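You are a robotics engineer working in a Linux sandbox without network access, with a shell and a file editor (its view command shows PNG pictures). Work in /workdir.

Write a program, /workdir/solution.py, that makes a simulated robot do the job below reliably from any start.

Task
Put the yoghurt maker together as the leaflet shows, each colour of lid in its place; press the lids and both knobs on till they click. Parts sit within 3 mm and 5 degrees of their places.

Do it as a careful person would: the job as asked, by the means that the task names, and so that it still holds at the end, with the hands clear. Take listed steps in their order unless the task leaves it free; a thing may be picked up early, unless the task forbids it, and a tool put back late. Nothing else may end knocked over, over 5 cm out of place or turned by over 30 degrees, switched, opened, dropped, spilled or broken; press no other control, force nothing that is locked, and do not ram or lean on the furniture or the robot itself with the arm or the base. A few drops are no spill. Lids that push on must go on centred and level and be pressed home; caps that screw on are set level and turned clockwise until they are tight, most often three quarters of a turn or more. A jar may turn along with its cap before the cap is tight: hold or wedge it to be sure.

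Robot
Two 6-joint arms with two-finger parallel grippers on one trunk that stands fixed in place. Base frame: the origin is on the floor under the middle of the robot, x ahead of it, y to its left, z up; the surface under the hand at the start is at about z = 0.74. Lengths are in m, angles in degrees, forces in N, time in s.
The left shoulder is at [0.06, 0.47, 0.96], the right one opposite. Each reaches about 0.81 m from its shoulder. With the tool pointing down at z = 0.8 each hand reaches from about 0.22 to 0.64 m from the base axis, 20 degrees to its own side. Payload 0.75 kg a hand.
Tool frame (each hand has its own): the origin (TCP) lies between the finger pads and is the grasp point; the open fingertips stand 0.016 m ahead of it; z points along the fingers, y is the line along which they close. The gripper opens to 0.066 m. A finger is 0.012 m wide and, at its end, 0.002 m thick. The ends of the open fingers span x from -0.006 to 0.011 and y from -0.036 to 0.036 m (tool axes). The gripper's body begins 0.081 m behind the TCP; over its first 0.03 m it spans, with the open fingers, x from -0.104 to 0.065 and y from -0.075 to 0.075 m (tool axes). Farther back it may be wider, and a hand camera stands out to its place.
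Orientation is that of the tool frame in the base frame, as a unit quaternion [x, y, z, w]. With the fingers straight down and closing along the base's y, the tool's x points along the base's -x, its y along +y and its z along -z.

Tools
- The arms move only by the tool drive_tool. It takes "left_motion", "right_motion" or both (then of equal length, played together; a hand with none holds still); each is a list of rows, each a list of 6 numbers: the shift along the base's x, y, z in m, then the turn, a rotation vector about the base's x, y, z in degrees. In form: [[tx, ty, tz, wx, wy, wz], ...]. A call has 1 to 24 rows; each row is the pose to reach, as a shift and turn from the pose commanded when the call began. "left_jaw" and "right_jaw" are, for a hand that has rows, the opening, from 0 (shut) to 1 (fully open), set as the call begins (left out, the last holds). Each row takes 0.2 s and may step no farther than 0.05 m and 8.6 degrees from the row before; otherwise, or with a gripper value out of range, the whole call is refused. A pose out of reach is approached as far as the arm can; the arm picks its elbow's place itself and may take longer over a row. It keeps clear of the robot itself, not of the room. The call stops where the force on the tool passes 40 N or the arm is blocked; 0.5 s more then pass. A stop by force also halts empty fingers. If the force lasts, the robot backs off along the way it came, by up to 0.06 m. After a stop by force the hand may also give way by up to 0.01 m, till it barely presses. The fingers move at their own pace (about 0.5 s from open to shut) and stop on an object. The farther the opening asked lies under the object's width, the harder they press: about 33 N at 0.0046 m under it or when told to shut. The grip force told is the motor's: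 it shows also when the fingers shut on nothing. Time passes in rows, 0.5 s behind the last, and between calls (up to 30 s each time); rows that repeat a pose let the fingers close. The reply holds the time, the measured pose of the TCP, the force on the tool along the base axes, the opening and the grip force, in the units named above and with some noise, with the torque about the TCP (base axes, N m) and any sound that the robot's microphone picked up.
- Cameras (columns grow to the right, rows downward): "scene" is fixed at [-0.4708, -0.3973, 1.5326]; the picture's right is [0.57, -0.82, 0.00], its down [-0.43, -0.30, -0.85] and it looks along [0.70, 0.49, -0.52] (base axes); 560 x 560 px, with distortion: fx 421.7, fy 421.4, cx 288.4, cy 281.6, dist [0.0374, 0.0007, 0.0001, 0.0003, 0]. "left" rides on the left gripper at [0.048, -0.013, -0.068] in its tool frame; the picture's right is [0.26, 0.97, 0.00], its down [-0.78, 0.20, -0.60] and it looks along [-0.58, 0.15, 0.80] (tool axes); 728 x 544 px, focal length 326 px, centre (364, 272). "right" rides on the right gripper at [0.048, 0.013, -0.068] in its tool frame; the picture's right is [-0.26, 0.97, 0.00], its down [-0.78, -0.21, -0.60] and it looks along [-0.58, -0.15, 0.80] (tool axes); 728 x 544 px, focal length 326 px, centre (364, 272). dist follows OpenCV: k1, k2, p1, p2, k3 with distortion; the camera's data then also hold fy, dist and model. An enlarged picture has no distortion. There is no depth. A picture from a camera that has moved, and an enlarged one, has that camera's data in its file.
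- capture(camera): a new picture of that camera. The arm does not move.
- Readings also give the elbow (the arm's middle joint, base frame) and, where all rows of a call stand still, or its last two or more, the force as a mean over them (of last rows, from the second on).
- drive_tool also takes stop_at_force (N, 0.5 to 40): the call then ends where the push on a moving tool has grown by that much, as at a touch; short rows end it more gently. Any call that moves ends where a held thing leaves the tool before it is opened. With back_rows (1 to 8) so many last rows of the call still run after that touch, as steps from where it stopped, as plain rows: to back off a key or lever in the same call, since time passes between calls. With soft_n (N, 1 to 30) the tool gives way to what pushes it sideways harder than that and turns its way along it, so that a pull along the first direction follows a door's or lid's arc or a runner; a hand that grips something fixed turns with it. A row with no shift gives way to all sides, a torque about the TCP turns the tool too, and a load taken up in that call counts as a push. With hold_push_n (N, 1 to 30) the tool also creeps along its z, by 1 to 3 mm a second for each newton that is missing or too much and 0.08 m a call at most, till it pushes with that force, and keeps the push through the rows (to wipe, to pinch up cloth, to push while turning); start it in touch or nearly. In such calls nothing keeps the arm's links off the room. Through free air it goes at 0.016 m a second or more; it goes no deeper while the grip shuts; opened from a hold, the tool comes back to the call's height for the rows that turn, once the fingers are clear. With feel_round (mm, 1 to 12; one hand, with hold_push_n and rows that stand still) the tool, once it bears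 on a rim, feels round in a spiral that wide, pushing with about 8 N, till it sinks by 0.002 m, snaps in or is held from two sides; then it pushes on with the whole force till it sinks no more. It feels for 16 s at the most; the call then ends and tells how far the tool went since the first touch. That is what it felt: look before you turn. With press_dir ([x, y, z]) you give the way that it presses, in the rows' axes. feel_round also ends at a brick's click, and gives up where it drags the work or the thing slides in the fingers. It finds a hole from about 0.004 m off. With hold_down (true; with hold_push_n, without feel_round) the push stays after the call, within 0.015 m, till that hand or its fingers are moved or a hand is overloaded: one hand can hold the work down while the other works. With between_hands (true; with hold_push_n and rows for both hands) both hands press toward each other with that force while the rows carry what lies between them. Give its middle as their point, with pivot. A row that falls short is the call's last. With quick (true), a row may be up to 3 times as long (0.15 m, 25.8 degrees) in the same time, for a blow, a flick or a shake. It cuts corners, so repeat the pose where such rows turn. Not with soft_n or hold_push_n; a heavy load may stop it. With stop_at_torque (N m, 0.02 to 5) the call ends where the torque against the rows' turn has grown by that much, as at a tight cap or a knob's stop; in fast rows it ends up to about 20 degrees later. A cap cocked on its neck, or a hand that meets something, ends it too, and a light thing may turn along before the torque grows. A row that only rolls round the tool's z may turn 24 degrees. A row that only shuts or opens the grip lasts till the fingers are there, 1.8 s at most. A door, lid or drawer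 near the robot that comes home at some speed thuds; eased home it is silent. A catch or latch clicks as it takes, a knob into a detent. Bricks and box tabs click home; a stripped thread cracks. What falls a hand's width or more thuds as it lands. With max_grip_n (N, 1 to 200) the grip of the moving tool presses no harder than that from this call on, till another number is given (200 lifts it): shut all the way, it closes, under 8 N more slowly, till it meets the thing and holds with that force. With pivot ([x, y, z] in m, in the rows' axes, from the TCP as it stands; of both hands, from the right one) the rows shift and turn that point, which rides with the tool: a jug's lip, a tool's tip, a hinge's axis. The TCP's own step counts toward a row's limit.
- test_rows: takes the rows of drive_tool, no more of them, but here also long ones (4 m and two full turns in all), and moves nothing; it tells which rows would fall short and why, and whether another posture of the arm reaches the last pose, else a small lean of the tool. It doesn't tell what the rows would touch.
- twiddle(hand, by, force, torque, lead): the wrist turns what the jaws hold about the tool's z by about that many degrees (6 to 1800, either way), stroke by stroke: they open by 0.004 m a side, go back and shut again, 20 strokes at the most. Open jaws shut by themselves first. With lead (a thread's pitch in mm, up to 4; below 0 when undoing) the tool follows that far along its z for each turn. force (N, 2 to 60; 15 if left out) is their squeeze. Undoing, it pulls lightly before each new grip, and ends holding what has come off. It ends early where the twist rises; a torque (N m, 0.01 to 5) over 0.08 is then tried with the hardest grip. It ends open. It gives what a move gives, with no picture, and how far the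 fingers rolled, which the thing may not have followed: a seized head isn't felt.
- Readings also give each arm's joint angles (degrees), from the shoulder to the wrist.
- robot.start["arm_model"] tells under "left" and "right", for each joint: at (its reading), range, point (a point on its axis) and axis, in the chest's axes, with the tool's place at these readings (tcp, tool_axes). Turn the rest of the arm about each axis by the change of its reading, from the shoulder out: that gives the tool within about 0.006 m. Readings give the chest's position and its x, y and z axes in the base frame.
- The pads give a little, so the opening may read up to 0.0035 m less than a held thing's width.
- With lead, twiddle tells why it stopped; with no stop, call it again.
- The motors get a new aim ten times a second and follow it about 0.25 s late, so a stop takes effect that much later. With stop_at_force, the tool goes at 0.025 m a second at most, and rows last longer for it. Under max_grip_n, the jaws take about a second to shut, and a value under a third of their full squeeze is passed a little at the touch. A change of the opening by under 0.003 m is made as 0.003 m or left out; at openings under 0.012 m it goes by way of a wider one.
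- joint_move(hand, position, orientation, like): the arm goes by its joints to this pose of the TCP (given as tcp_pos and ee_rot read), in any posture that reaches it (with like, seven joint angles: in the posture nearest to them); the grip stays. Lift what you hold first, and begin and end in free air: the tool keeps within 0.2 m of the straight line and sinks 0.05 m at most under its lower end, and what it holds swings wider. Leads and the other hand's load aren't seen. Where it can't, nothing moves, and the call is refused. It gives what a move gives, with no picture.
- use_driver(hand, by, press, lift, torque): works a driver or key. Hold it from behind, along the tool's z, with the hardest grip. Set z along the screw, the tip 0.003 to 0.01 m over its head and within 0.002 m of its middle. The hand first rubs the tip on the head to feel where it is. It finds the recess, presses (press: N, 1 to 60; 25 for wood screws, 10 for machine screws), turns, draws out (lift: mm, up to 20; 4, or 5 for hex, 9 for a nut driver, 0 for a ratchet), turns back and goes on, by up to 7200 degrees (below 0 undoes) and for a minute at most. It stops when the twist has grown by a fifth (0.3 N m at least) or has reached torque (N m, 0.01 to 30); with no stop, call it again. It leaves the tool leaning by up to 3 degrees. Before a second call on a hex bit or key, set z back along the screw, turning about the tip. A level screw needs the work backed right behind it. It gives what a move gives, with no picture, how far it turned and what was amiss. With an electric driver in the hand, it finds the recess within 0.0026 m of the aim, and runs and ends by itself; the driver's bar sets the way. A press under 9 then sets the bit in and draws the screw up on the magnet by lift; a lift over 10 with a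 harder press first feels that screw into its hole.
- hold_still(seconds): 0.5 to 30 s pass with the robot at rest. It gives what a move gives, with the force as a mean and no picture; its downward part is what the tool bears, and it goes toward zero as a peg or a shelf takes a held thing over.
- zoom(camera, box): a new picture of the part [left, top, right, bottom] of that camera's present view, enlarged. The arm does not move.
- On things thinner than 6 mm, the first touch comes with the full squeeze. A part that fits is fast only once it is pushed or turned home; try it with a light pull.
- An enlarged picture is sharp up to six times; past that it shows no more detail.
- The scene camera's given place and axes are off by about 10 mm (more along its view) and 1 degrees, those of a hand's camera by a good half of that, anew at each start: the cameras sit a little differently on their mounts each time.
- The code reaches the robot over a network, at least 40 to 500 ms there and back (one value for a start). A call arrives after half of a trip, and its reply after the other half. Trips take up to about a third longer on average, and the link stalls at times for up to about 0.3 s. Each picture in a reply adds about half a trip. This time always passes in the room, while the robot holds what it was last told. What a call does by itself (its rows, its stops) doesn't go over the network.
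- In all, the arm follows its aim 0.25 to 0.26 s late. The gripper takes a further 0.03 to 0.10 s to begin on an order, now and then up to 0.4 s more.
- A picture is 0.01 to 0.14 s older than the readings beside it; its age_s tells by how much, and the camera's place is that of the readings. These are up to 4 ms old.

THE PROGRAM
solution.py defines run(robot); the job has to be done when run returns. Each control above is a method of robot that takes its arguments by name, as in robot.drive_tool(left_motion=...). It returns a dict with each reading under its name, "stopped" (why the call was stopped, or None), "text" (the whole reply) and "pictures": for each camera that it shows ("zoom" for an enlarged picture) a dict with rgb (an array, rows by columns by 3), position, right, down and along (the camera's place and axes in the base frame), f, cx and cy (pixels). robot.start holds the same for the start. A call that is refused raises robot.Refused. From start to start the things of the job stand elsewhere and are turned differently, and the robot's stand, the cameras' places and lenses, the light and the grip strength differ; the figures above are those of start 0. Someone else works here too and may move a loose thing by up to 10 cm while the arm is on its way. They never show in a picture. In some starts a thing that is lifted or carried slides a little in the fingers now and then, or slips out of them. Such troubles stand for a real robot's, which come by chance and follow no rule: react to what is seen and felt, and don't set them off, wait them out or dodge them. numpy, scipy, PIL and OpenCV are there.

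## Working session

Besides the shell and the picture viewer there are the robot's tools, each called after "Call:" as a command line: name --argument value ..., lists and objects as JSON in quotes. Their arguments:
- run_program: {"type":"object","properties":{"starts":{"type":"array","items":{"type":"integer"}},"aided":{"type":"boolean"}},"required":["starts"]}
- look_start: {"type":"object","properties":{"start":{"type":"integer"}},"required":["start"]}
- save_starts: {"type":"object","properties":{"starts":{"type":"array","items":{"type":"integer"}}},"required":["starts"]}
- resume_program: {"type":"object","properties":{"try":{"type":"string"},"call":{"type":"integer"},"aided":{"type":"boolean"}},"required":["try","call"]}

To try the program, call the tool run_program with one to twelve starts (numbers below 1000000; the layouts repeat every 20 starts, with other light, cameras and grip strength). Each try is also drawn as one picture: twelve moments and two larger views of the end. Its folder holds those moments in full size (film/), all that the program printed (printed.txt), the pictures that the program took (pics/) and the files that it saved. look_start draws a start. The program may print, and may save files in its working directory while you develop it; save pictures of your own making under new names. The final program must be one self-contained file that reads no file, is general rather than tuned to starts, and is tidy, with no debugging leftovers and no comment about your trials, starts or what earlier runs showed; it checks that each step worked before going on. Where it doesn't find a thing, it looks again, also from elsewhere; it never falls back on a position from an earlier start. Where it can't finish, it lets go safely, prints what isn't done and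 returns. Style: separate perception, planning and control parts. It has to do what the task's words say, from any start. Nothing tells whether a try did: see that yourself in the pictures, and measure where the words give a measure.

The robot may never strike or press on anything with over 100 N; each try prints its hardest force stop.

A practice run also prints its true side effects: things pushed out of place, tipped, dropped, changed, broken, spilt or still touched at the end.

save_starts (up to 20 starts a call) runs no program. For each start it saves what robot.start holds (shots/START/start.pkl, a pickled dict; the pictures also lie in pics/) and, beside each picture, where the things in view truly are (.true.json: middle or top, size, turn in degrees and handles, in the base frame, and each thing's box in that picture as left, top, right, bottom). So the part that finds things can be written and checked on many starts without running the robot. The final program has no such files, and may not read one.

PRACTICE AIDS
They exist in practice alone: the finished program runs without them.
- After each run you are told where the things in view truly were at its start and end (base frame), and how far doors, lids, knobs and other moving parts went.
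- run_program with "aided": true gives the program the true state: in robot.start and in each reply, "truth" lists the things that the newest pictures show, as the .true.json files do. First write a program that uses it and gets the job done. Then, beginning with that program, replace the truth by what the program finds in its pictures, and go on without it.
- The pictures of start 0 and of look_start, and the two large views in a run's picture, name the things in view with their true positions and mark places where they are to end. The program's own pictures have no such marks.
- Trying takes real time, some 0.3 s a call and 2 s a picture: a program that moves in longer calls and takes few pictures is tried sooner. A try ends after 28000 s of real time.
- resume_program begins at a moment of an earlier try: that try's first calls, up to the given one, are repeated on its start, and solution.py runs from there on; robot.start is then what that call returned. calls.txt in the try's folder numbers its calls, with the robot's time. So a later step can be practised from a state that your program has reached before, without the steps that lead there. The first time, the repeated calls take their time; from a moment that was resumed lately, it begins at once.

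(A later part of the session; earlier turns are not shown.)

View /workdir/w/b.png

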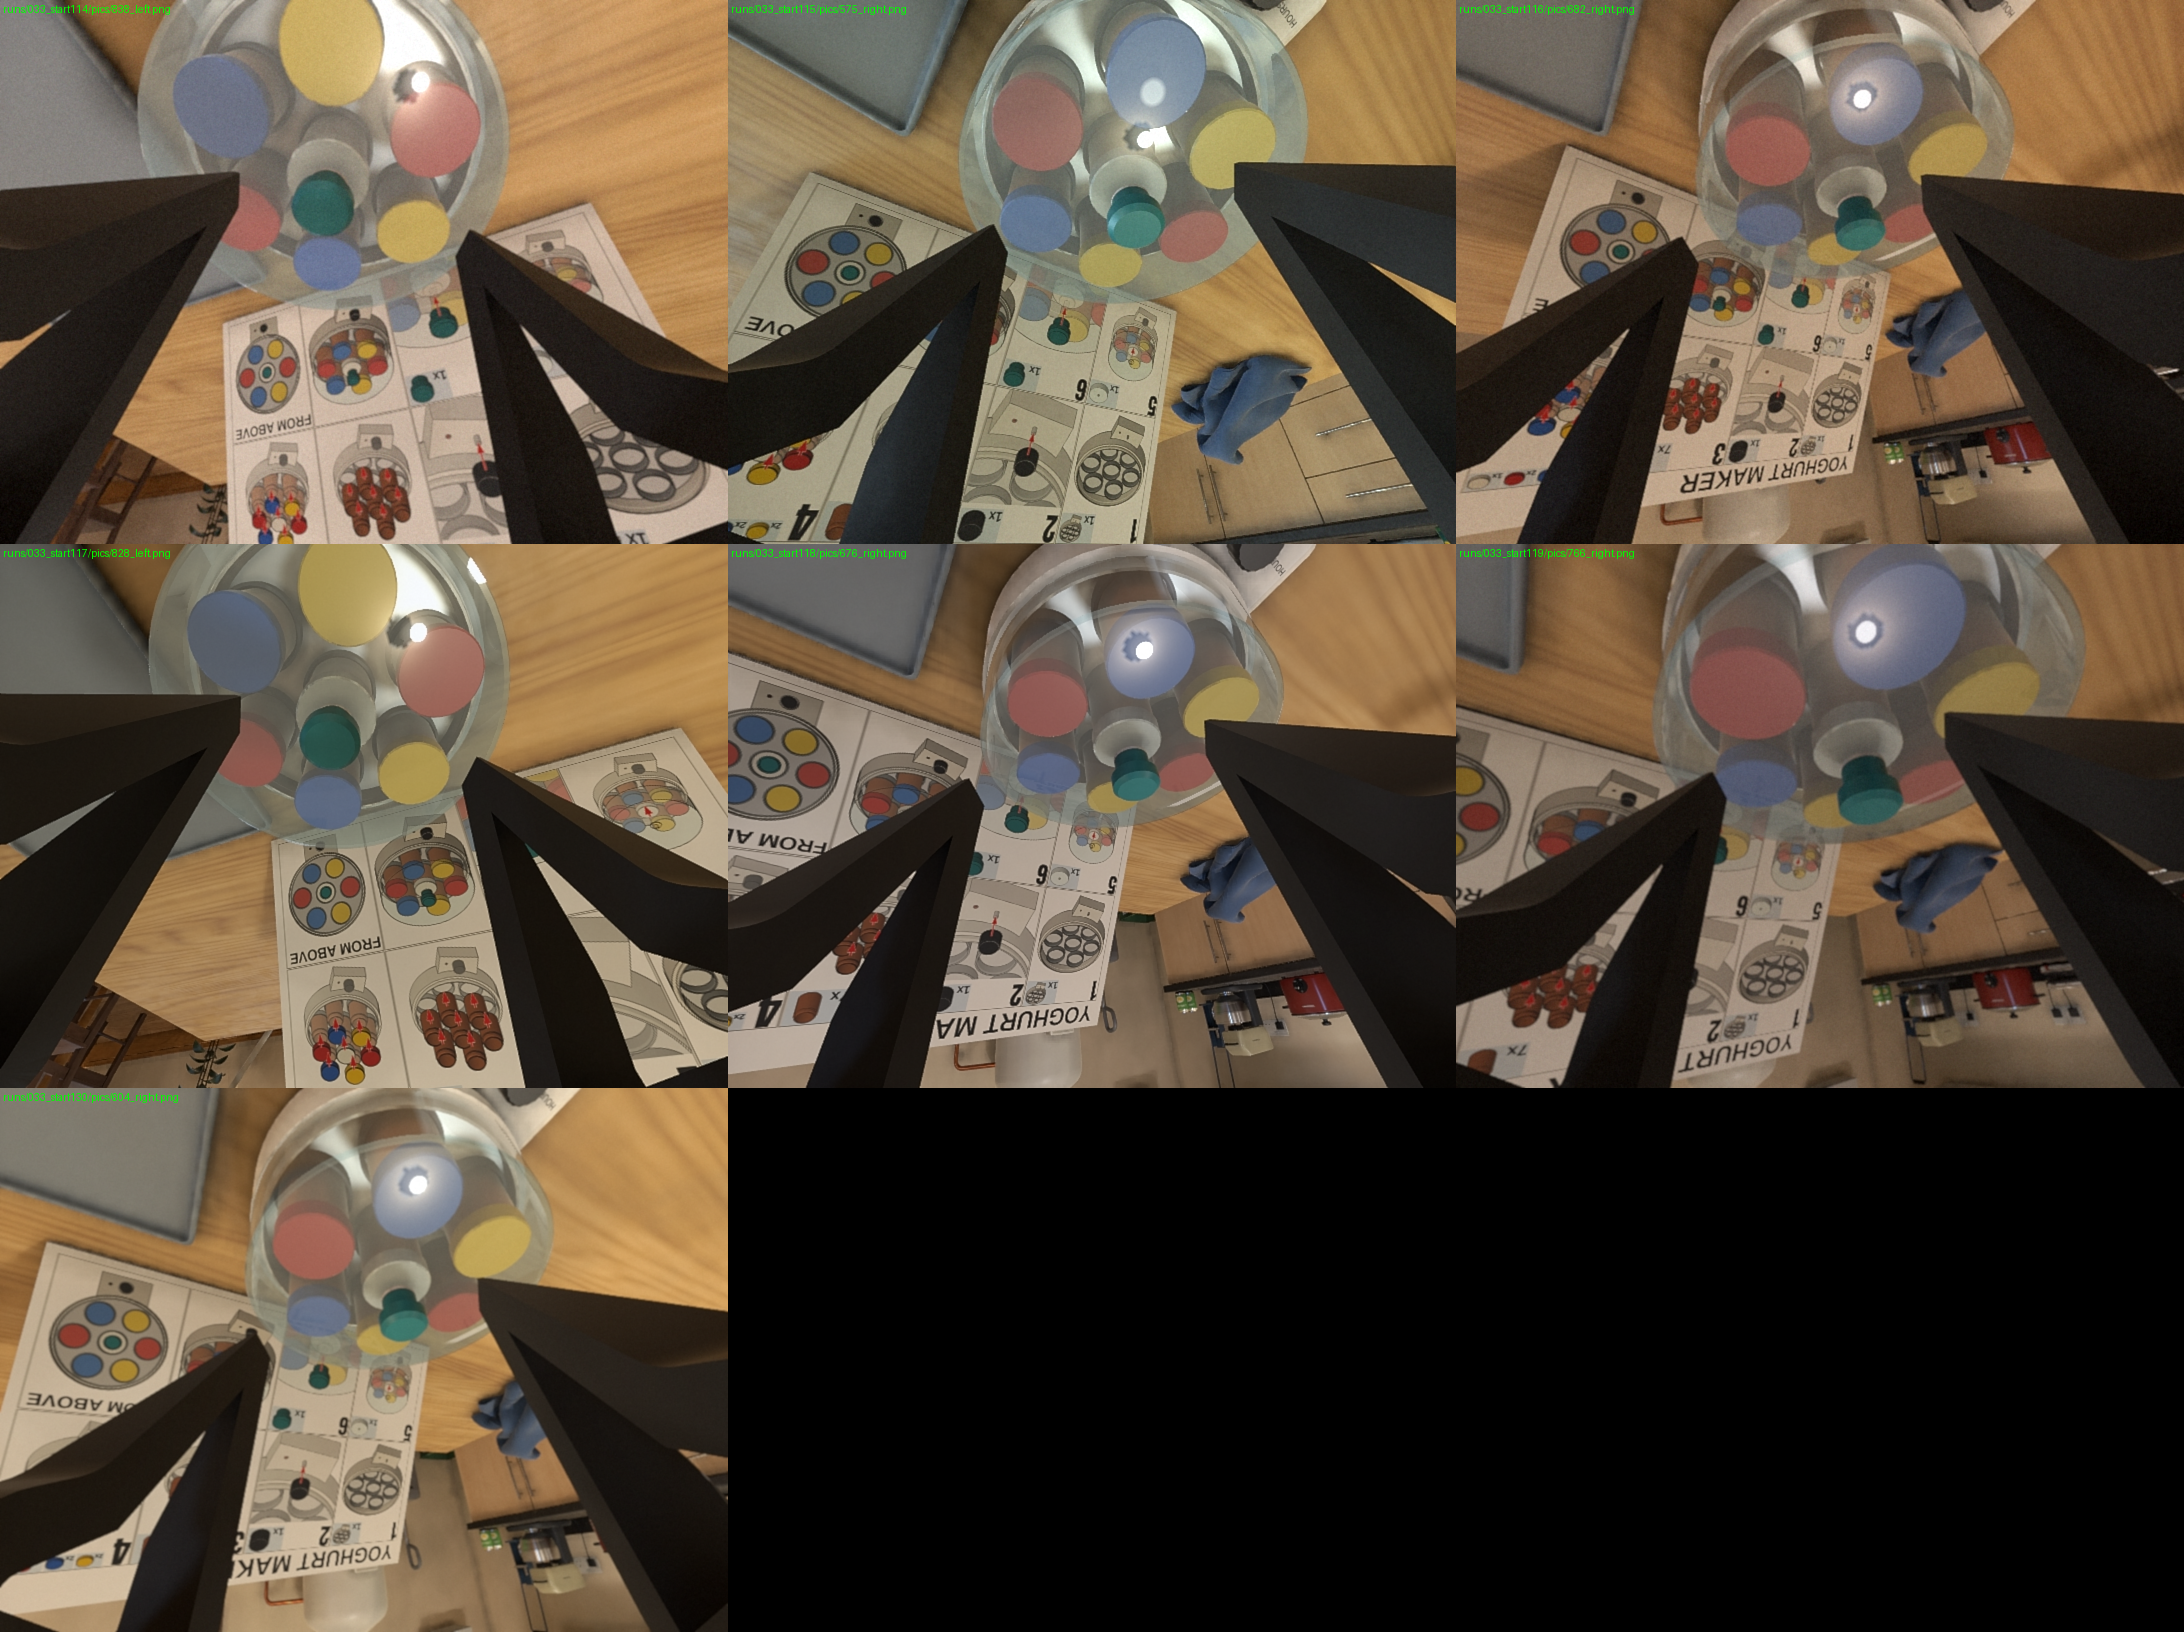

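Call:
run_program --starts '[120,121,122,123,124,125,126]'

```text
start 120: the program ran to its end; ended at 1554 s after 776 calls; force stops 0; side effects: none; picture: runs/034_start120/film.png
truly, at the start (base frame, m): yoghurt maker middle [0.461, 0.069, 0.768], turned -89.0 degrees; stoneware jar middle [0.54, -0.24, 0.777], turned 180.0 degrees; stoneware jar middle [0.54, -0.31, 0.777], turned 180.0 degrees; stoneware jar middle [0.47, -0.24, 0.777], turned 180.0 degrees; stoneware jar middle [0.47, -0.31, 0.777], turned 180.0 degrees; stoneware jar middle [0.54, -0.17, 0.777], turned 180.0 degrees; stoneware jar middle [0.47, -0.17, 0.777], turned 180.0 degrees; stoneware jar middle [0.696, -0.214, 0.771], turned -126.0 degrees; yoghurt maker dome middle [0.475, 0.343, 0.775], turned -169.0 degrees; jar lid middle [0.4, -0.24, 0.752], turned 180.0 degrees; jar lid middle [0.33, -0.17, 0.752], turned 180.0 degrees; jar lid middle [0.4, -0.31, 0.752], turned 180.0 degrees; jar lid middle [0.33, -0.24, 0.752], turned 180.0 degrees; jar lid middle [0.4, -0.1, 0.752], turned 180.0 degrees; jar lid middle [0.4, -0.17, 0.752], turned 180.0 degrees; jar lid middle [0.33, -0.31, 0.752], turned 180.0 degrees
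truly, at the end (base frame, m): yoghurt maker middle [0.461, 0.069, 0.768], turned -88.0 degrees; stoneware jar middle [0.481, 0.135, 0.801], turned -131.0 degrees; stoneware jar middle [0.427, 0.035, 0.801], turned -157.0 degrees; stoneware jar middle [0.538, 0.103, 0.801], turned -116.0 degrees; stoneware jar middle [0.484, 0.004, 0.801], turned -157.0 degrees; stoneware jar middle [0.482, 0.07, 0.801], turned -130.0 degrees; stoneware jar middle [0.539, 0.039, 0.801], turned -133.0 degrees; stoneware jar middle [0.425, 0.101, 0.801], turned -90.0 degrees; yoghurt maker dome middle [0.483, 0.069, 0.823], turned 163.0 degrees; jar lid middle [0.482, 0.07, 0.828], turned -109.0 degrees; jar lid middle [0.481, 0.135, 0.828], turned -128.0 degrees; jar lid middle [0.427, 0.035, 0.828], turned -164.0 degrees; jar lid middle [0.425, 0.101, 0.828], turned -116.0 degrees; jar lid middle [0.484, 0.004, 0.828], turned 168.0 degrees; jar lid middle [0.538, 0.103, 0.828], turned -122.0 degrees; jar lid middle [0.539, 0.039, 0.828], turned -135.0 degrees
Looking again: the jar has slipped from the fingers.
The yoghurt maker is put together.

start 121: the program ran to its end; ended at 1156 s after 708 calls; force stops 0; side effects: none; picture: runs/034_start121/film.png
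truly, at the start (base frame, m): yoghurt maker middle [0.398, 0.078, 0.768], turned -83.0 degrees; stoneware jar middle [0.49, -0.24, 0.777], turned 180.0 degrees; stoneware jar middle [0.49, -0.31, 0.777], turned 180.0 degrees; stoneware jar middle [0.42, -0.24, 0.777], turned 180.0 degrees; stoneware jar middle [0.42, -0.31, 0.777], turned 180.0 degrees; stoneware jar middle [0.49, -0.17, 0.777], turned 180.0 degrees; stoneware jar middle [0.42, -0.17, 0.777], turned 180.0 degrees; stoneware jar middle [0.502, -0.095, 0.777], turned 75.0 degrees; yoghurt maker dome middle [0.361, 0.359, 0.775], turned 24.0 degrees; jar lid middle [0.35, -0.24, 0.752], turned 180.0 degrees; jar lid middle [0.28, -0.17, 0.752], turned 180.0 degrees; jar lid middle [0.35, -0.31, 0.752], turned 180.0 degrees; jar lid middle [0.28, -0.24, 0.752], turned 180.0 degrees; jar lid middle [0.35, -0.1, 0.752], turned 180.0 degrees; jar lid middle [0.35, -0.17, 0.752], turned 180.0 degrees; jar lid middle [0.28, -0.31, 0.752], turned 180.0 degrees
truly, at the end (base frame, m): yoghurt maker middle [0.401, 0.08, 0.768], turned -84.0 degrees; stoneware jar middle [0.416, 0.147, 0.801], turned -116.0 degrees; stoneware jar middle [0.364, 0.108, 0.801], turned -126.0 degrees; stoneware jar middle [0.424, 0.083, 0.801], turned -128.0 degrees; stoneware jar middle [0.371, 0.043, 0.801], turned -171.0 degrees; stoneware jar middle [0.476, 0.121, 0.801], turned -128.0 degrees; stoneware jar middle [0.483, 0.057, 0.801], turned -135.0 degrees; stoneware jar middle [0.431, 0.018, 0.801], turned 89.0 degrees; yoghurt maker dome middle [0.423, 0.084, 0.823], turned -7.0 degrees; jar lid middle [0.424, 0.083, 0.828], turned 166.0 degrees; jar lid middle [0.416, 0.147, 0.828], turned -137.0 degrees; jar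 lid middle [0.371, 0.043, 0.828], turned -164.0 degrees; jar lid middle [0.476, 0.121, 0.828], turned -126.0 degrees; jar lid middle [0.431, 0.018, 0.828], turned 169.0 degrees; jar lid middle [0.364, 0.108, 0.828], turned -137.0 degrees; jar lid middle [0.483, 0.057, 0.828], turned -144.0 degrees
Looking again: the jar has slipped from the fingers.
The yoghurt maker is put together.

start 122: the program ran to its end; ended at 1070 s after 666 calls; force stops 0; side effects: none; picture: runs/034_start122/film.png
truly, at the start (base frame, m): yoghurt maker middle [0.451, 0.031, 0.768], turned -92.0 degrees; stoneware jar middle [0.54, -0.29, 0.777], turned 180.0 degrees; stoneware jar middle [0.54, -0.36, 0.777], turned 180.0 degrees; stoneware jar middle [0.47, -0.29, 0.777], turned 180.0 degrees; stoneware jar middle [0.47, -0.36, 0.777], turned 180.0 degrees; stoneware jar middle [0.54, -0.22, 0.777], turned 180.0 degrees; stoneware jar middle [0.47, -0.22, 0.777], turned 180.0 degrees; stoneware jar middle [0.54, -0.15, 0.777], turned 180.0 degrees; yoghurt maker dome middle [0.456, 0.304, 0.775], turned -176.0 degrees; jar lid middle [0.4, -0.29, 0.752], turned 180.0 degrees; jar lid middle [0.33, -0.22, 0.752], turned 180.0 degrees; jar lid middle [0.4, -0.36, 0.752], turned 180.0 degrees; jar lid middle [0.33, -0.29, 0.752], turned 180.0 degrees; jar lid middle [0.4, -0.15, 0.752], turned 180.0 degrees; jar lid middle [0.4, -0.22, 0.752], turned 180.0 degrees; jar lid middle [0.33, -0.36, 0.752], turned 180.0 degrees
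truly, at the end (base frame, m): yoghurt maker middle [0.451, 0.031, 0.768], turned -92.0 degrees; stoneware jar middle [0.475, 0.096, 0.801], turned -143.0 degrees; stoneware jar middle [0.418, 0.065, 0.801], turned -147.0 degrees; stoneware jar middle [0.473, 0.03, 0.801], turned -177.0 degrees; stoneware jar middle [0.528, -0.004, 0.801], turned -164.0 degrees; stoneware jar middle [0.416, 0.0, 0.801], turned 158.0 degrees; stoneware jar middle [0.529, 0.062, 0.801], turned -142.0 degrees; stoneware jar middle [0.47, -0.035, 0.801], turned -178.0 degrees; yoghurt maker dome middle [0.473, 0.03, 0.823], turned 160.0 degrees; jar lid middle [0.473, 0.03, 0.828], turned -133.0 degrees; jar lid middle [0.47, -0.035, 0.828], turned -176.0 degrees; jar lid middle [0.528, -0.004, 0.828], turned -129.0 degrees; jar lid middle [0.418, 0.065, 0.828], turned -133.0 degrees; jar lid middle [0.475, 0.096, 0.828], turned -129.0 degrees; jar lid middle [0.529, 0.062, 0.828], turned -139.0 degrees; jar lid middle [0.416, 0.0, 0.828], turned -174.0 degrees
Looking again: the jar has gone from its place.
The yoghurt maker is put together.

start 123: the program ran to its end; ended at 1294 s after 713 calls; force stops 0; side effects: none; picture: runs/034_start123/film.png
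truly, at the start (base frame, m): yoghurt maker middle [0.383, 0.093, 0.768], turned -86.0 degrees; stoneware jar middle [0.49, -0.24, 0.777], turned 180.0 degrees; stoneware jar middle [0.49, -0.31, 0.777], turned 180.0 degrees; stoneware jar middle [0.42, -0.24, 0.777], turned 180.0 degrees; stoneware jar middle [0.42, -0.31, 0.777], turned 180.0 degrees; stoneware jar middle [0.49, -0.17, 0.777], turned 180.0 degrees; stoneware jar middle [0.42, -0.17, 0.777], turned 180.0 degrees; stoneware jar middle [0.49, -0.1, 0.777], turned 180.0 degrees; yoghurt maker dome middle [0.43, 0.325, 0.775], turned -90.0 degrees; jar lid middle [0.35, -0.24, 0.752], turned 180.0 degrees; jar lid middle [0.28, -0.17, 0.752], turned 180.0 degrees; jar lid middle [0.35, -0.31, 0.752], turned 180.0 degrees; jar lid middle [0.28, -0.24, 0.752], turned 180.0 degrees; jar lid middle [0.35, -0.1, 0.752], turned 180.0 degrees; jar lid middle [0.35, -0.17, 0.752], turned 180.0 degrees; jar lid middle [0.28, -0.31, 0.752], turned 180.0 degrees
truly, at the end (base frame, m): yoghurt maker middle [0.382, 0.092, 0.768], turned -86.0 degrees; stoneware jar middle [0.399, 0.159, 0.801], turned -133.0 degrees; stoneware jar middle [0.345, 0.122, 0.801], turned -133.0 degrees; stoneware jar middle [0.403, 0.094, 0.801], turned -130.0 degrees; stoneware jar middle [0.35, 0.057, 0.801], turned -179.0 degrees; stoneware jar middle [0.458, 0.13, 0.801], turned -136.0 degrees; stoneware jar middle [0.409, 0.029, 0.801], turned -173.0 degrees; stoneware jar middle [0.462, 0.067, 0.801], turned -136.0 degrees; yoghurt maker dome middle [0.403, 0.093, 0.823], turned -117.0 degrees; jar lid middle [0.403, 0.094, 0.828], turned -138.0 degrees; jar lid middle [0.399, 0.159, 0.828], turned -134.0 degrees; jar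 lid middle [0.35, 0.057, 0.828], turned -160.0 degrees; jar lid middle [0.458, 0.13, 0.828], turned -148.0 degrees; jar lid middle [0.409, 0.029, 0.828], turned -177.0 degrees; jar lid middle [0.345, 0.122, 0.828], turned -149.0 degrees; jar lid middle [0.462, 0.067, 0.828], turned -107.0 degrees
Looking again: the jar has slipped from the fingers.
The yoghurt maker is put together.

start 124: the program ran to its end; ended at 1238 s after 642 calls; force stops 0; side effects: none; picture: runs/034_start124/film.png
truly, at the start (base frame, m): yoghurt maker middle [0.487, 0.024, 0.768], turned -90.0 degrees; stoneware jar middle [0.59, -0.29, 0.777], turned 180.0 degrees; stoneware jar middle [0.59, -0.36, 0.777], turned 180.0 degrees; stoneware jar middle [0.52, -0.29, 0.777], turned 180.0 degrees; stoneware jar middle [0.52, -0.36, 0.777], turned 180.0 degrees; stoneware jar middle [0.59, -0.22, 0.777], turned 180.0 degrees; stoneware jar middle [0.52, -0.22, 0.777], turned 180.0 degrees; stoneware jar middle [0.701, -0.384, 0.771], turned 114.0 degrees; yoghurt maker dome middle [0.506, 0.274, 0.775], turned -86.0 degrees; jar lid middle [0.45, -0.29, 0.752], turned 180.0 degrees; jar lid middle [0.38, -0.22, 0.752], turned 180.0 degrees; jar lid middle [0.45, -0.36, 0.752], turned 180.0 degrees; jar lid middle [0.38, -0.29, 0.752], turned 180.0 degrees; jar lid middle [0.45, -0.15, 0.752], turned 180.0 degrees; jar lid middle [0.45, -0.22, 0.752], turned 180.0 degrees; jar lid middle [0.38, -0.36, 0.752], turned 180.0 degrees
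truly, at the end (base frame, m): yoghurt maker middle [0.487, 0.024, 0.768], turned -90.0 degrees; stoneware jar middle [0.508, 0.09, 0.801], turned -136.0 degrees; stoneware jar middle [0.453, -0.009, 0.801], turned -178.0 degrees; stoneware jar middle [0.509, -0.042, 0.801], turned -158.0 degrees; stoneware jar middle [0.51, 0.024, 0.801], turned -169.0 degrees; stoneware jar middle [0.452, 0.056, 0.801], turned -125.0 degrees; stoneware jar middle [0.565, 0.057, 0.801], turned -145.0 degrees; stoneware jar middle [0.566, -0.007, 0.801], turned 138.0 degrees; yoghurt maker dome middle [0.509, 0.024, 0.823], turned -108.0 degrees; jar lid middle [0.51, 0.024, 0.828], turned -145.0 degrees; jar lid middle [0.508, 0.09, 0.828], turned -143.0 degrees; jar lid middle [0.566, -0.007, 0.828], turned -117.0 degrees; jar lid middle [0.452, 0.056, 0.828], turned -128.0 degrees; jar lid middle [0.509, -0.042, 0.828], turned -175.0 degrees; jar lid middle [0.565, 0.057, 0.828], turned -103.0 degrees; jar lid middle [0.453, -0.009, 0.828], turned -158.0 degrees
The yoghurt maker is put together.

start 125: the program ran to its end; ended at 991 s after 623 calls; force stops 0; side effects: none; picture: runs/034_start125/film.png
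truly, at the start (base frame, m): yoghurt maker middle [0.493, 0.017, 0.768], turned -78.0 degrees; stoneware jar middle [0.59, -0.34, 0.777], turned 180.0 degrees; stoneware jar middle [0.59, -0.41, 0.777], turned 180.0 degrees; stoneware jar middle [0.52, -0.34, 0.777], turned 180.0 degrees; stoneware jar middle [0.52, -0.41, 0.777], turned 180.0 degrees; stoneware jar middle [0.59, -0.27, 0.777], turned 180.0 degrees; stoneware jar middle [0.52, -0.27, 0.777], turned 180.0 degrees; stoneware jar middle [0.59, -0.2, 0.777], turned 180.0 degrees; yoghurt maker dome middle [0.481, 0.318, 0.775], turned -73.0 degrees; jar lid middle [0.45, -0.34, 0.752], turned 180.0 degrees; jar lid middle [0.38, -0.27, 0.752], turned 180.0 degrees; jar lid middle [0.45, -0.41, 0.752], turned 180.0 degrees; jar lid middle [0.38, -0.34, 0.752], turned 180.0 degrees; jar lid middle [0.45, -0.2, 0.752], turned 180.0 degrees; jar lid middle [0.45, -0.27, 0.752], turned 180.0 degrees; jar lid middle [0.38, -0.41, 0.752], turned 180.0 degrees
truly, at the end (base frame, m): yoghurt maker middle [0.493, 0.016, 0.768], turned -78.0 degrees; stoneware jar middle [0.527, -0.043, 0.801], turned -152.0 degrees; stoneware jar middle [0.514, 0.021, 0.801], turned -162.0 degrees; stoneware jar middle [0.501, 0.085, 0.801], turned -125.0 degrees; stoneware jar middle [0.453, 0.042, 0.801], turned -123.0 degrees; stoneware jar middle [0.465, -0.023, 0.801], turned -164.0 degrees; stoneware jar middle [0.576, 0.0, 0.801], turned -137.0 degrees; stoneware jar middle [0.563, 0.065, 0.801], turned -142.0 degrees; yoghurt maker dome middle [0.514, 0.02, 0.823], turned -95.0 degrees; jar lid middle [0.514, 0.021, 0.828], turned -127.0 degrees; jar lid middle [0.501, 0.085, 0.828], turned -130.0 degrees;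 jar lid middle [0.576, 0.0, 0.828], turned -97.0 degrees; jar lid middle [0.453, 0.042, 0.828], turned -113.0 degrees; jar lid middle [0.527, -0.043, 0.828], turned -173.0 degrees; jar lid middle [0.563, 0.065, 0.828], turned -137.0 degrees; jar lid middle [0.465, -0.023, 0.828], turned -155.0 degrees
Looking again: the jar has gone from its place.
The yoghurt maker is put together.

start 126: the program ran to its end; ended at 948 s after 582 calls; force stops 0; side effects: none; picture: runs/034_start126/film.png
truly, at the start (base frame, m): yoghurt maker middle [0.471, 0.02, 0.768], turned -88.0 degrees; stoneware jar middle [0.54, -0.29, 0.777], turned 180.0 degrees; stoneware jar middle [0.54, -0.36, 0.777], turned 180.0 degrees; stoneware jar middle [0.47, -0.29, 0.777], turned 180.0 degrees; stoneware jar middle [0.47, -0.36, 0.777], turned 180.0 degrees; stoneware jar middle [0.54, -0.22, 0.777], turned 180.0 degrees; stoneware jar middle [0.47, -0.22, 0.777], turned 180.0 degrees; stoneware jar middle [0.544, -0.139, 0.777], turned -144.0 degrees; yoghurt maker dome middle [0.422, 0.26, 0.775], turned 86.0 degrees; jar lid middle [0.4, -0.29, 0.752], turned 180.0 degrees; jar lid middle [0.33, -0.22, 0.752], turned 180.0 degrees; jar lid middle [0.4, -0.36, 0.752], turned 180.0 degrees; jar lid middle [0.33, -0.29, 0.752], turned 180.0 degrees; jar lid middle [0.4, -0.15, 0.752], turned 180.0 degrees; jar lid middle [0.4, -0.22, 0.752], turned 180.0 degrees; jar lid middle [0.33, -0.36, 0.752], turned 180.0 degrees
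truly, at the end (base frame, m): yoghurt maker middle [0.471, 0.02, 0.768], turned -88.0 degrees; stoneware jar middle [0.493, 0.021, 0.801], turned -161.0 degrees; stoneware jar middle [0.549, -0.01, 0.801], turned -163.0 degrees; stoneware jar middle [0.49, 0.086, 0.801], turned -136.0 degrees; stoneware jar middle [0.435, 0.051, 0.801], turned -141.0 degrees; stoneware jar middle [0.495, -0.045, 0.801], turned -164.0 degrees; stoneware jar middle [0.548, 0.055, 0.801], turned -143.0 degrees; stoneware jar middle [0.437, -0.014, 0.801], turned -153.0 degrees; yoghurt maker dome middle [0.493, 0.02, 0.823], turned 68.0 degrees; jar lid middle [0.493, 0.021, 0.828], turned -148.0 degrees; jar lid middle [0.49, 0.086, 0.828], turned -120.0 degrees; jar lid middle [0.549, -0.01, 0.828], turned -94.0 degrees; jar lid middle [0.435, 0.051, 0.828], turned -133.0 degrees; jar lid middle [0.495, -0.045, 0.828], turned -179.0 degrees; jar lid middle [0.548, 0.055, 0.828], turned -129.0 degrees; jar lid middle [0.437, -0.014, 0.828], turned -175.0 degrees
The yoghurt maker is put together.
```

```bash
cd /workdir; cmp solution.py w/final2.py && echo unchanged
```

```text
unchanged
```

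Call:
run_program --starts '[127,128,129,131,132,133]'

```text
start 127: the program ran to its end; ended at 1165 s after 744 calls; force stops 0; side effects: none; picture: runs/035_start127/film.png
truly, at the start (base frame, m): yoghurt maker middle [0.423, 0.123, 0.768], turned -91.0 degrees; stoneware jar middle [0.54, -0.19, 0.777], turned 180.0 degrees; stoneware jar middle [0.54, -0.26, 0.777], turned 180.0 degrees; stoneware jar middle [0.47, -0.19, 0.777], turned 180.0 degrees; stoneware jar middle [0.47, -0.26, 0.777], turned 180.0 degrees; stoneware jar middle [0.54, -0.12, 0.777], turned 180.0 degrees; stoneware jar middle [0.47, -0.12, 0.777], turned 180.0 degrees; stoneware jar middle [0.632, -0.277, 0.771], turned 15.0 degrees; yoghurt maker dome middle [0.481, 0.39, 0.775], turned -88.0 degrees; jar lid middle [0.4, -0.19, 0.752], turned 180.0 degrees; jar lid middle [0.33, -0.12, 0.752], turned 180.0 degrees; jar lid middle [0.4, -0.26, 0.752], turned 180.0 degrees; jar lid middle [0.33, -0.19, 0.752], turned 180.0 degrees; jar lid middle [0.4, -0.05, 0.752], turned 180.0 degrees; jar lid middle [0.4, -0.12, 0.752], turned 180.0 degrees; jar lid middle [0.33, -0.26, 0.752], turned 180.0 degrees
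truly, at the end (base frame, m): yoghurt maker middle [0.423, 0.123, 0.768], turned -91.0 degrees; stoneware jar middle [0.446, 0.188, 0.801], turned -153.0 degrees; stoneware jar middle [0.388, 0.091, 0.801], turned -168.0 degrees; stoneware jar middle [0.501, 0.155, 0.801], turned -143.0 degrees; stoneware jar middle [0.445, 0.123, 0.801], turned -109.0 degrees; stoneware jar middle [0.389, 0.156, 0.801], turned -129.0 degrees; stoneware jar middle [0.5, 0.09, 0.801], turned -143.0 degrees; stoneware jar middle [0.443, 0.058, 0.801], turned 49.0 degrees; yoghurt maker dome middle [0.446, 0.122, 0.823], turned -120.0 degrees; jar lid middle [0.445, 0.123, 0.828], turned -126.0 degrees; jar lid middle [0.446, 0.188, 0.828], turned -150.0 degrees; jar lid middle [0.388, 0.091, 0.828], turned -130.0 degrees; jar lid middle [0.389, 0.156, 0.828], turned -149.0 degrees; jar lid middle [0.443, 0.058, 0.828], turned -158.0 degrees; jar lid middle [0.501, 0.155, 0.828], turned -141.0 degrees; jar lid middle [0.5, 0.09, 0.828], turned -151.0 degrees
Looking again: the lid has gone from its place.
The yoghurt maker is put together.

start 128: the program ran to its end; ended at 1543 s after 822 calls; force stops 0; side effects: none; picture: runs/035_start128/film.png
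truly, at the start (base frame, m): yoghurt maker middle [0.416, 0.067, 0.768], turned -94.0 degrees; stoneware jar middle [0.49, -0.24, 0.777], turned 180.0 degrees; stoneware jar middle [0.49, -0.31, 0.777], turned 180.0 degrees; stoneware jar middle [0.42, -0.24, 0.777], turned 180.0 degrees; stoneware jar middle [0.42, -0.31, 0.777], turned 180.0 degrees; stoneware jar middle [0.49, -0.17, 0.777], turned 180.0 degrees; stoneware jar middle [0.42, -0.17, 0.777], turned 180.0 degrees; stoneware jar middle [0.49, -0.1, 0.777], turned 180.0 degrees; yoghurt maker dome middle [0.401, 0.321, 0.775], turned -92.0 degrees; jar lid middle [0.35, -0.24, 0.752], turned 180.0 degrees; jar lid middle [0.28, -0.17, 0.752], turned 180.0 degrees; jar lid middle [0.35, -0.31, 0.752], turned 180.0 degrees; jar lid middle [0.28, -0.24, 0.752], turned 180.0 degrees; jar lid middle [0.35, -0.1, 0.752], turned 180.0 degrees; jar lid middle [0.35, -0.17, 0.752], turned 180.0 degrees; jar lid middle [0.28, -0.31, 0.752], turned 180.0 degrees
truly, at the end (base frame, m): yoghurt maker middle [0.416, 0.067, 0.768], turned -94.0 degrees; stoneware jar middle [0.379, 0.037, 0.801], turned 172.0 degrees; stoneware jar middle [0.491, 0.029, 0.801], turned -164.0 degrees; stoneware jar middle [0.383, 0.103, 0.801], turned 157.0 degrees; stoneware jar middle [0.443, 0.131, 0.801], turned -130.0 degrees; stoneware jar middle [0.496, 0.094, 0.801], turned -109.0 degrees; stoneware jar middle [0.432, 0.0, 0.801], turned -180.0 degrees; stoneware jar middle [0.437, 0.066, 0.801], turned 91.0 degrees; yoghurt maker dome middle [0.438, 0.067, 0.823], turned -117.0 degrees; jar lid middle [0.437, 0.066, 0.828], turned -126.0 degrees; jar lid middle [0.443, 0.131, 0.828], turned -134.0 degrees; jar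 lid middle [0.491, 0.029, 0.828], turned -100.0 degrees; jar lid middle [0.383, 0.103, 0.828], turned -123.0 degrees; jar lid middle [0.432, 0.0, 0.828], turned 179.0 degrees; jar lid middle [0.496, 0.094, 0.828], turned -127.0 degrees; jar lid middle [0.379, 0.037, 0.828], turned -170.0 degrees
Looking again: the jar has slipped from the fingers.
Looking again: the jar has gone from its place.
Looking again: the jar has slipped from the fingers.
The yoghurt maker is put together.

start 129: the program ran to its end; ended at 1442 s after 836 calls; force stops 0; side effects: none; picture: runs/035_start129/film.png
truly, at the start (base frame, m): yoghurt maker middle [0.524, 0.101, 0.768], turned -89.0 degrees; stoneware jar middle [0.59, -0.24, 0.777], turned -180.0 degrees; stoneware jar middle [0.59, -0.31, 0.777], turned -180.0 degrees; stoneware jar middle [0.52, -0.24, 0.777], turned -180.0 degrees; stoneware jar middle [0.52, -0.31, 0.777], turned -180.0 degrees; stoneware jar middle [0.59, -0.17, 0.777], turned -180.0 degrees; stoneware jar middle [0.52, -0.17, 0.777], turned -180.0 degrees; stoneware jar middle [0.722, -0.204, 0.771], turned 121.0 degrees; yoghurt maker dome middle [0.533, 0.336, 0.775], turned -91.0 degrees; jar lid middle [0.45, -0.24, 0.752], turned -180.0 degrees; jar lid middle [0.38, -0.17, 0.752], turned 180.0 degrees; jar lid middle [0.45, -0.31, 0.752], turned -180.0 degrees; jar lid middle [0.38, -0.24, 0.752], turned 180.0 degrees; jar lid middle [0.45, -0.1, 0.752], turned -180.0 degrees; jar lid middle [0.45, -0.17, 0.752], turned -180.0 degrees; jar lid middle [0.38, -0.31, 0.752], turned -180.0 degrees
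truly, at the end (base frame, m): yoghurt maker middle [0.523, 0.101, 0.768], turned -89.0 degrees; stoneware jar middle [0.545, 0.102, 0.801], turned -140.0 degrees; stoneware jar middle [0.489, 0.068, 0.801], turned -102.0 degrees; stoneware jar middle [0.546, 0.037, 0.801], turned -133.0 degrees; stoneware jar middle [0.6, 0.135, 0.801], turned -173.0 degrees; stoneware jar middle [0.543, 0.167, 0.801], turned -139.0 degrees; stoneware jar middle [0.603, 0.071, 0.801], turned -147.0 degrees; stoneware jar middle [0.488, 0.134, 0.801], turned 129.0 degrees; yoghurt maker dome middle [0.545, 0.102, 0.823], turned -112.0 degrees; jar lid middle [0.545, 0.102, 0.828], turned -133.0 degrees; jar lid middle [0.546, 0.037, 0.828], turned -149.0 degrees; jar lid middle [0.489, 0.068, 0.828], turned -119.0 degrees; jar lid middle [0.6, 0.135, 0.828], turned -133.0 degrees; jar lid middle [0.543, 0.167, 0.828], turned -141.0 degrees; jar lid middle [0.488, 0.134, 0.828], turned -143.0 degrees; jar lid middle [0.603, 0.071, 0.828], turned -141.0 degrees
Looking again: the jar has gone from its place.
The yoghurt maker is put together.

start 131: the program ran to its end; ended at 1398 s after 712 calls; force stops 0; side effects: none; picture: runs/035_start131/film.png
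truly, at the start (base frame, m): yoghurt maker middle [0.461, 0.075, 0.768], turned -91.0 degrees; stoneware jar middle [0.54, -0.24, 0.777], turned 180.0 degrees; stoneware jar middle [0.54, -0.31, 0.777], turned 180.0 degrees; stoneware jar middle [0.47, -0.24, 0.777], turned 180.0 degrees; stoneware jar middle [0.47, -0.31, 0.777], turned 180.0 degrees; stoneware jar middle [0.54, -0.17, 0.777], turned 180.0 degrees; stoneware jar middle [0.47, -0.17, 0.777], turned 180.0 degrees; stoneware jar middle [0.54, -0.1, 0.777], turned 180.0 degrees; yoghurt maker dome middle [0.463, 0.328, 0.775], turned -83.0 degrees; jar lid middle [0.4, -0.24, 0.752], turned 180.0 degrees; jar lid middle [0.33, -0.17, 0.752], turned 180.0 degrees; jar lid middle [0.4, -0.31, 0.752], turned 180.0 degrees; jar lid middle [0.33, -0.24, 0.752], turned 180.0 degrees; jar lid middle [0.4, -0.1, 0.752], turned 180.0 degrees; jar lid middle [0.4, -0.17, 0.752], turned 180.0 degrees; jar lid middle [0.33, -0.31, 0.752], turned 180.0 degrees
truly, at the end (base frame, m): yoghurt maker middle [0.461, 0.075, 0.768], turned -91.0 degrees; stoneware jar middle [0.484, 0.14, 0.801], turned -149.0 degrees; stoneware jar middle [0.428, 0.108, 0.801], turned -109.0 degrees; stoneware jar middle [0.539, 0.107, 0.801], turned -139.0 degrees; stoneware jar middle [0.482, 0.009, 0.801], turned -164.0 degrees; stoneware jar middle [0.482, 0.075, 0.801], turned -136.0 degrees; stoneware jar middle [0.539, 0.041, 0.801], turned -146.0 degrees; stoneware jar middle [0.426, 0.042, 0.801], turned 168.0 degrees; yoghurt maker dome middle [0.483, 0.075, 0.823], turned -106.0 degrees; jar lid middle [0.482, 0.075, 0.828], turned -114.0 degrees; jar lid middle [0.484, 0.14, 0.828], turned -147.0 degrees; jar lid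 middle [0.426, 0.042, 0.828], turned -150.0 degrees; jar lid middle [0.428, 0.108, 0.828], turned -134.0 degrees; jar lid middle [0.482, 0.009, 0.828], turned -179.0 degrees; jar lid middle [0.539, 0.107, 0.828], turned -128.0 degrees; jar lid middle [0.539, 0.041, 0.828], turned -136.0 degrees
The yoghurt maker is put together.

start 132: the program ran to its end; ended at 2118 s after 1147 calls; force stops 0; side effects: yog jar1 on the floor; picture: runs/035_start132/film.png
truly, at the start (base frame, m): yoghurt maker middle [0.458, 0.084, 0.768], turned -87.0 degrees; stoneware jar middle [0.54, -0.24, 0.777], turned 180.0 degrees; stoneware jar middle [0.54, -0.31, 0.777], turned 180.0 degrees; stoneware jar middle [0.47, -0.24, 0.777], turned 180.0 degrees; stoneware jar middle [0.47, -0.31, 0.777], turned 180.0 degrees; stoneware jar middle [0.54, -0.17, 0.777], turned 180.0 degrees; stoneware jar middle [0.47, -0.17, 0.777], turned 180.0 degrees; stoneware jar middle [0.641, -0.216, 0.771], turned 123.0 degrees; yoghurt maker dome middle [0.48, 0.319, 0.775], turned -89.0 degrees; jar lid middle [0.4, -0.24, 0.752], turned 180.0 degrees; jar lid middle [0.33, -0.17, 0.752], turned 180.0 degrees; jar lid middle [0.4, -0.31, 0.752], turned 180.0 degrees; jar lid middle [0.33, -0.24, 0.752], turned 180.0 degrees; jar lid middle [0.4, -0.1, 0.752], turned 180.0 degrees; jar lid middle [0.4, -0.17, 0.752], turned 180.0 degrees; jar lid middle [0.33, -0.31, 0.752], turned 180.0 degrees
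truly, at the end (base frame, m): yoghurt maker middle [0.458, 0.084, 0.768], turned -87.0 degrees; stoneware jar middle [0.476, 0.15, 0.801], turned -151.0 degrees; stoneware jar middle [0.48, 0.086, 0.801], turned -135.0 degrees; stoneware jar middle [0.425, 0.049, 0.801], turned -169.0 degrees; stoneware jar middle [0.536, 0.121, 0.801], turned -136.0 degrees; stoneware jar middle [0.537, 0.056, 0.801], turned -139.0 degrees; stoneware jar middle [0.483, 0.02, 0.801], turned 148.0 degrees; yoghurt maker dome middle [0.48, 0.319, 0.775], turned -89.0 degrees; jar lid middle [0.4, -0.24, 0.752], turned 180.0 degrees; jar lid middle [0.33, -0.17, 0.752], turned 180.0 degrees; jar lid middle [0.4, -0.31, 0.752], turned 180.0 degrees; jar lid middle [0.33, -0.24, 0.752], turned 180.0 degrees; jar lid middle [0.4, -0.1, 0.752], turned 180.0 degrees; jar lid middle [0.4, -0.17, 0.752], turned 180.0 degrees; jar lid middle [0.33, -0.31, 0.752], turned 180.0 degrees; dome knob middle [0.47, -0.1, 0.759], turned 180.0 degrees
Looking again: the jar has gone from its place.
Looking again: the jar has slipped from the fingers.
Looking again: no way was found to fit the jar 4.
Looking again: the jar has gone from its place.
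Looking again: no way was found to fit the jar 4.
Looking again: no way was found to fit the jar 4.
Looking again: no way was found to fit the jar 4.
Looking again: no way was found to fit the jar 4.
Stopped: no way was found to fit the jar 4. Not fitted: jar 4, lid of jar 1, lid of jar 2, lid of jar 3, lid of jar 4, lid of jar 5, lid of jar 6, lid of jar 7, dome, dome knob.

start 133: the program ran to its end; ended at 917 s after 571 calls; force stops 0; side effects: none; picture: runs/035_start133/film.png
truly, at the start (base frame, m): yoghurt maker middle [0.451, 0.032, 0.768], turned -95.0 degrees; stoneware jar middle [0.54, -0.29, 0.777], turned 180.0 degrees; stoneware jar middle [0.54, -0.36, 0.777], turned 180.0 degrees; stoneware jar middle [0.47, -0.29, 0.777], turned 180.0 degrees; stoneware jar middle [0.47, -0.36, 0.777], turned 180.0 degrees; stoneware jar middle [0.54, -0.22, 0.777], turned 180.0 degrees; stoneware jar middle [0.47, -0.22, 0.777], turned 180.0 degrees; stoneware jar middle [0.639, -0.254, 0.771], turned -19.0 degrees; yoghurt maker dome middle [0.463, 0.324, 0.775], turned -80.0 degrees; jar lid middle [0.4, -0.29, 0.752], turned 180.0 degrees; jar lid middle [0.33, -0.22, 0.752], turned 180.0 degrees; jar lid middle [0.4, -0.36, 0.752], turned 180.0 degrees; jar lid middle [0.33, -0.29, 0.752], turned 180.0 degrees; jar lid middle [0.4, -0.15, 0.752], turned 180.0 degrees; jar lid middle [0.4, -0.22, 0.752], turned 180.0 degrees; jar lid middle [0.33, -0.36, 0.752], turned 180.0 degrees
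truly, at the end (base frame, m): yoghurt maker middle [0.45, 0.031, 0.768], turned -94.0 degrees; stoneware jar middle [0.467, -0.036, 0.801], turned -165.0 degrees; stoneware jar middle [0.473, 0.029, 0.801], turned -179.0 degrees; stoneware jar middle [0.476, 0.095, 0.801], turned -145.0 degrees; stoneware jar middle [0.418, 0.066, 0.801], turned -114.0 degrees; stoneware jar middle [0.413, 0.001, 0.801], turned 170.0 degrees; stoneware jar middle [0.53, 0.058, 0.801], turned -141.0 degrees; stoneware jar middle [0.526, -0.008, 0.801], turned 4.0 degrees; yoghurt maker dome middle [0.472, 0.029, 0.823], turned -107.0 degrees; jar lid middle [0.473, 0.029, 0.828], turned -132.0 degrees; jar lid middle [0.476, 0.095, 0.828], turned -129.0 degrees; jar lid middle [0.526, -0.008, 0.828], turned -177.0 degrees; jar lid middle [0.418, 0.066, 0.828], turned -134.0 degrees; jar lid middle [0.467, -0.036, 0.828], turned -177.0 degrees; jar lid middle [0.53, 0.058, 0.828], turned -121.0 degrees; jar lid middle [0.413, 0.001, 0.828], turned -161.0 degrees
The yoghurt maker is put together.
```

```bash
cd /workdir && cmp solution.py w/final2.py && echo same && ls runs | tail -20 && cat runs/035_start132/printed.txt && wc -l runs/035_start132/calls.txt && ls runs/035_start132 runs/035_start132/film
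```

```text
same
033_start114
033_start115
033_start116
033_start117
033_start118
033_start119
033_start130
034_start120
034_start121
034_start122
034_start123
034_start124
034_start125
034_start126
035_start127
035_start128
035_start129
035_start131
035_start132
035_start133
Looking again: the jar has gone from its place.
Looking again: the jar has slipped from the fingers.
Looking again: no way was found to fit the jar 4.
Looking again: the jar has gone from its place.
Looking again: no way was found to fit the jar 4.
Looking again: no way was found to fit the jar 4.
Looking again: no way was found to fit the jar 4.
Looking again: no way was found to fit the jar 4.
Stopped: no way was found to fit the jar 4. Not fitted: jar 4, lid of jar 1, lid of jar 2, lid of jar 3, lid of jar 4, lid of jar 5, lid of jar 6, lid of jar 7, dome, dome knob.
1147 runs/035_start132/calls.txt
runs/035_start132:
calls.txt
film
film.png
pics
printed.txt
solution.py

runs/035_start132/film:
00_0s.png
01_57s.png
02_125s.png
03_181s.png
04_291s.png
05_452s.png
06_716s.png
07_945s.png
08_1190s.png
09_1418s.png
10_1746s.png
11_2118s.png
```

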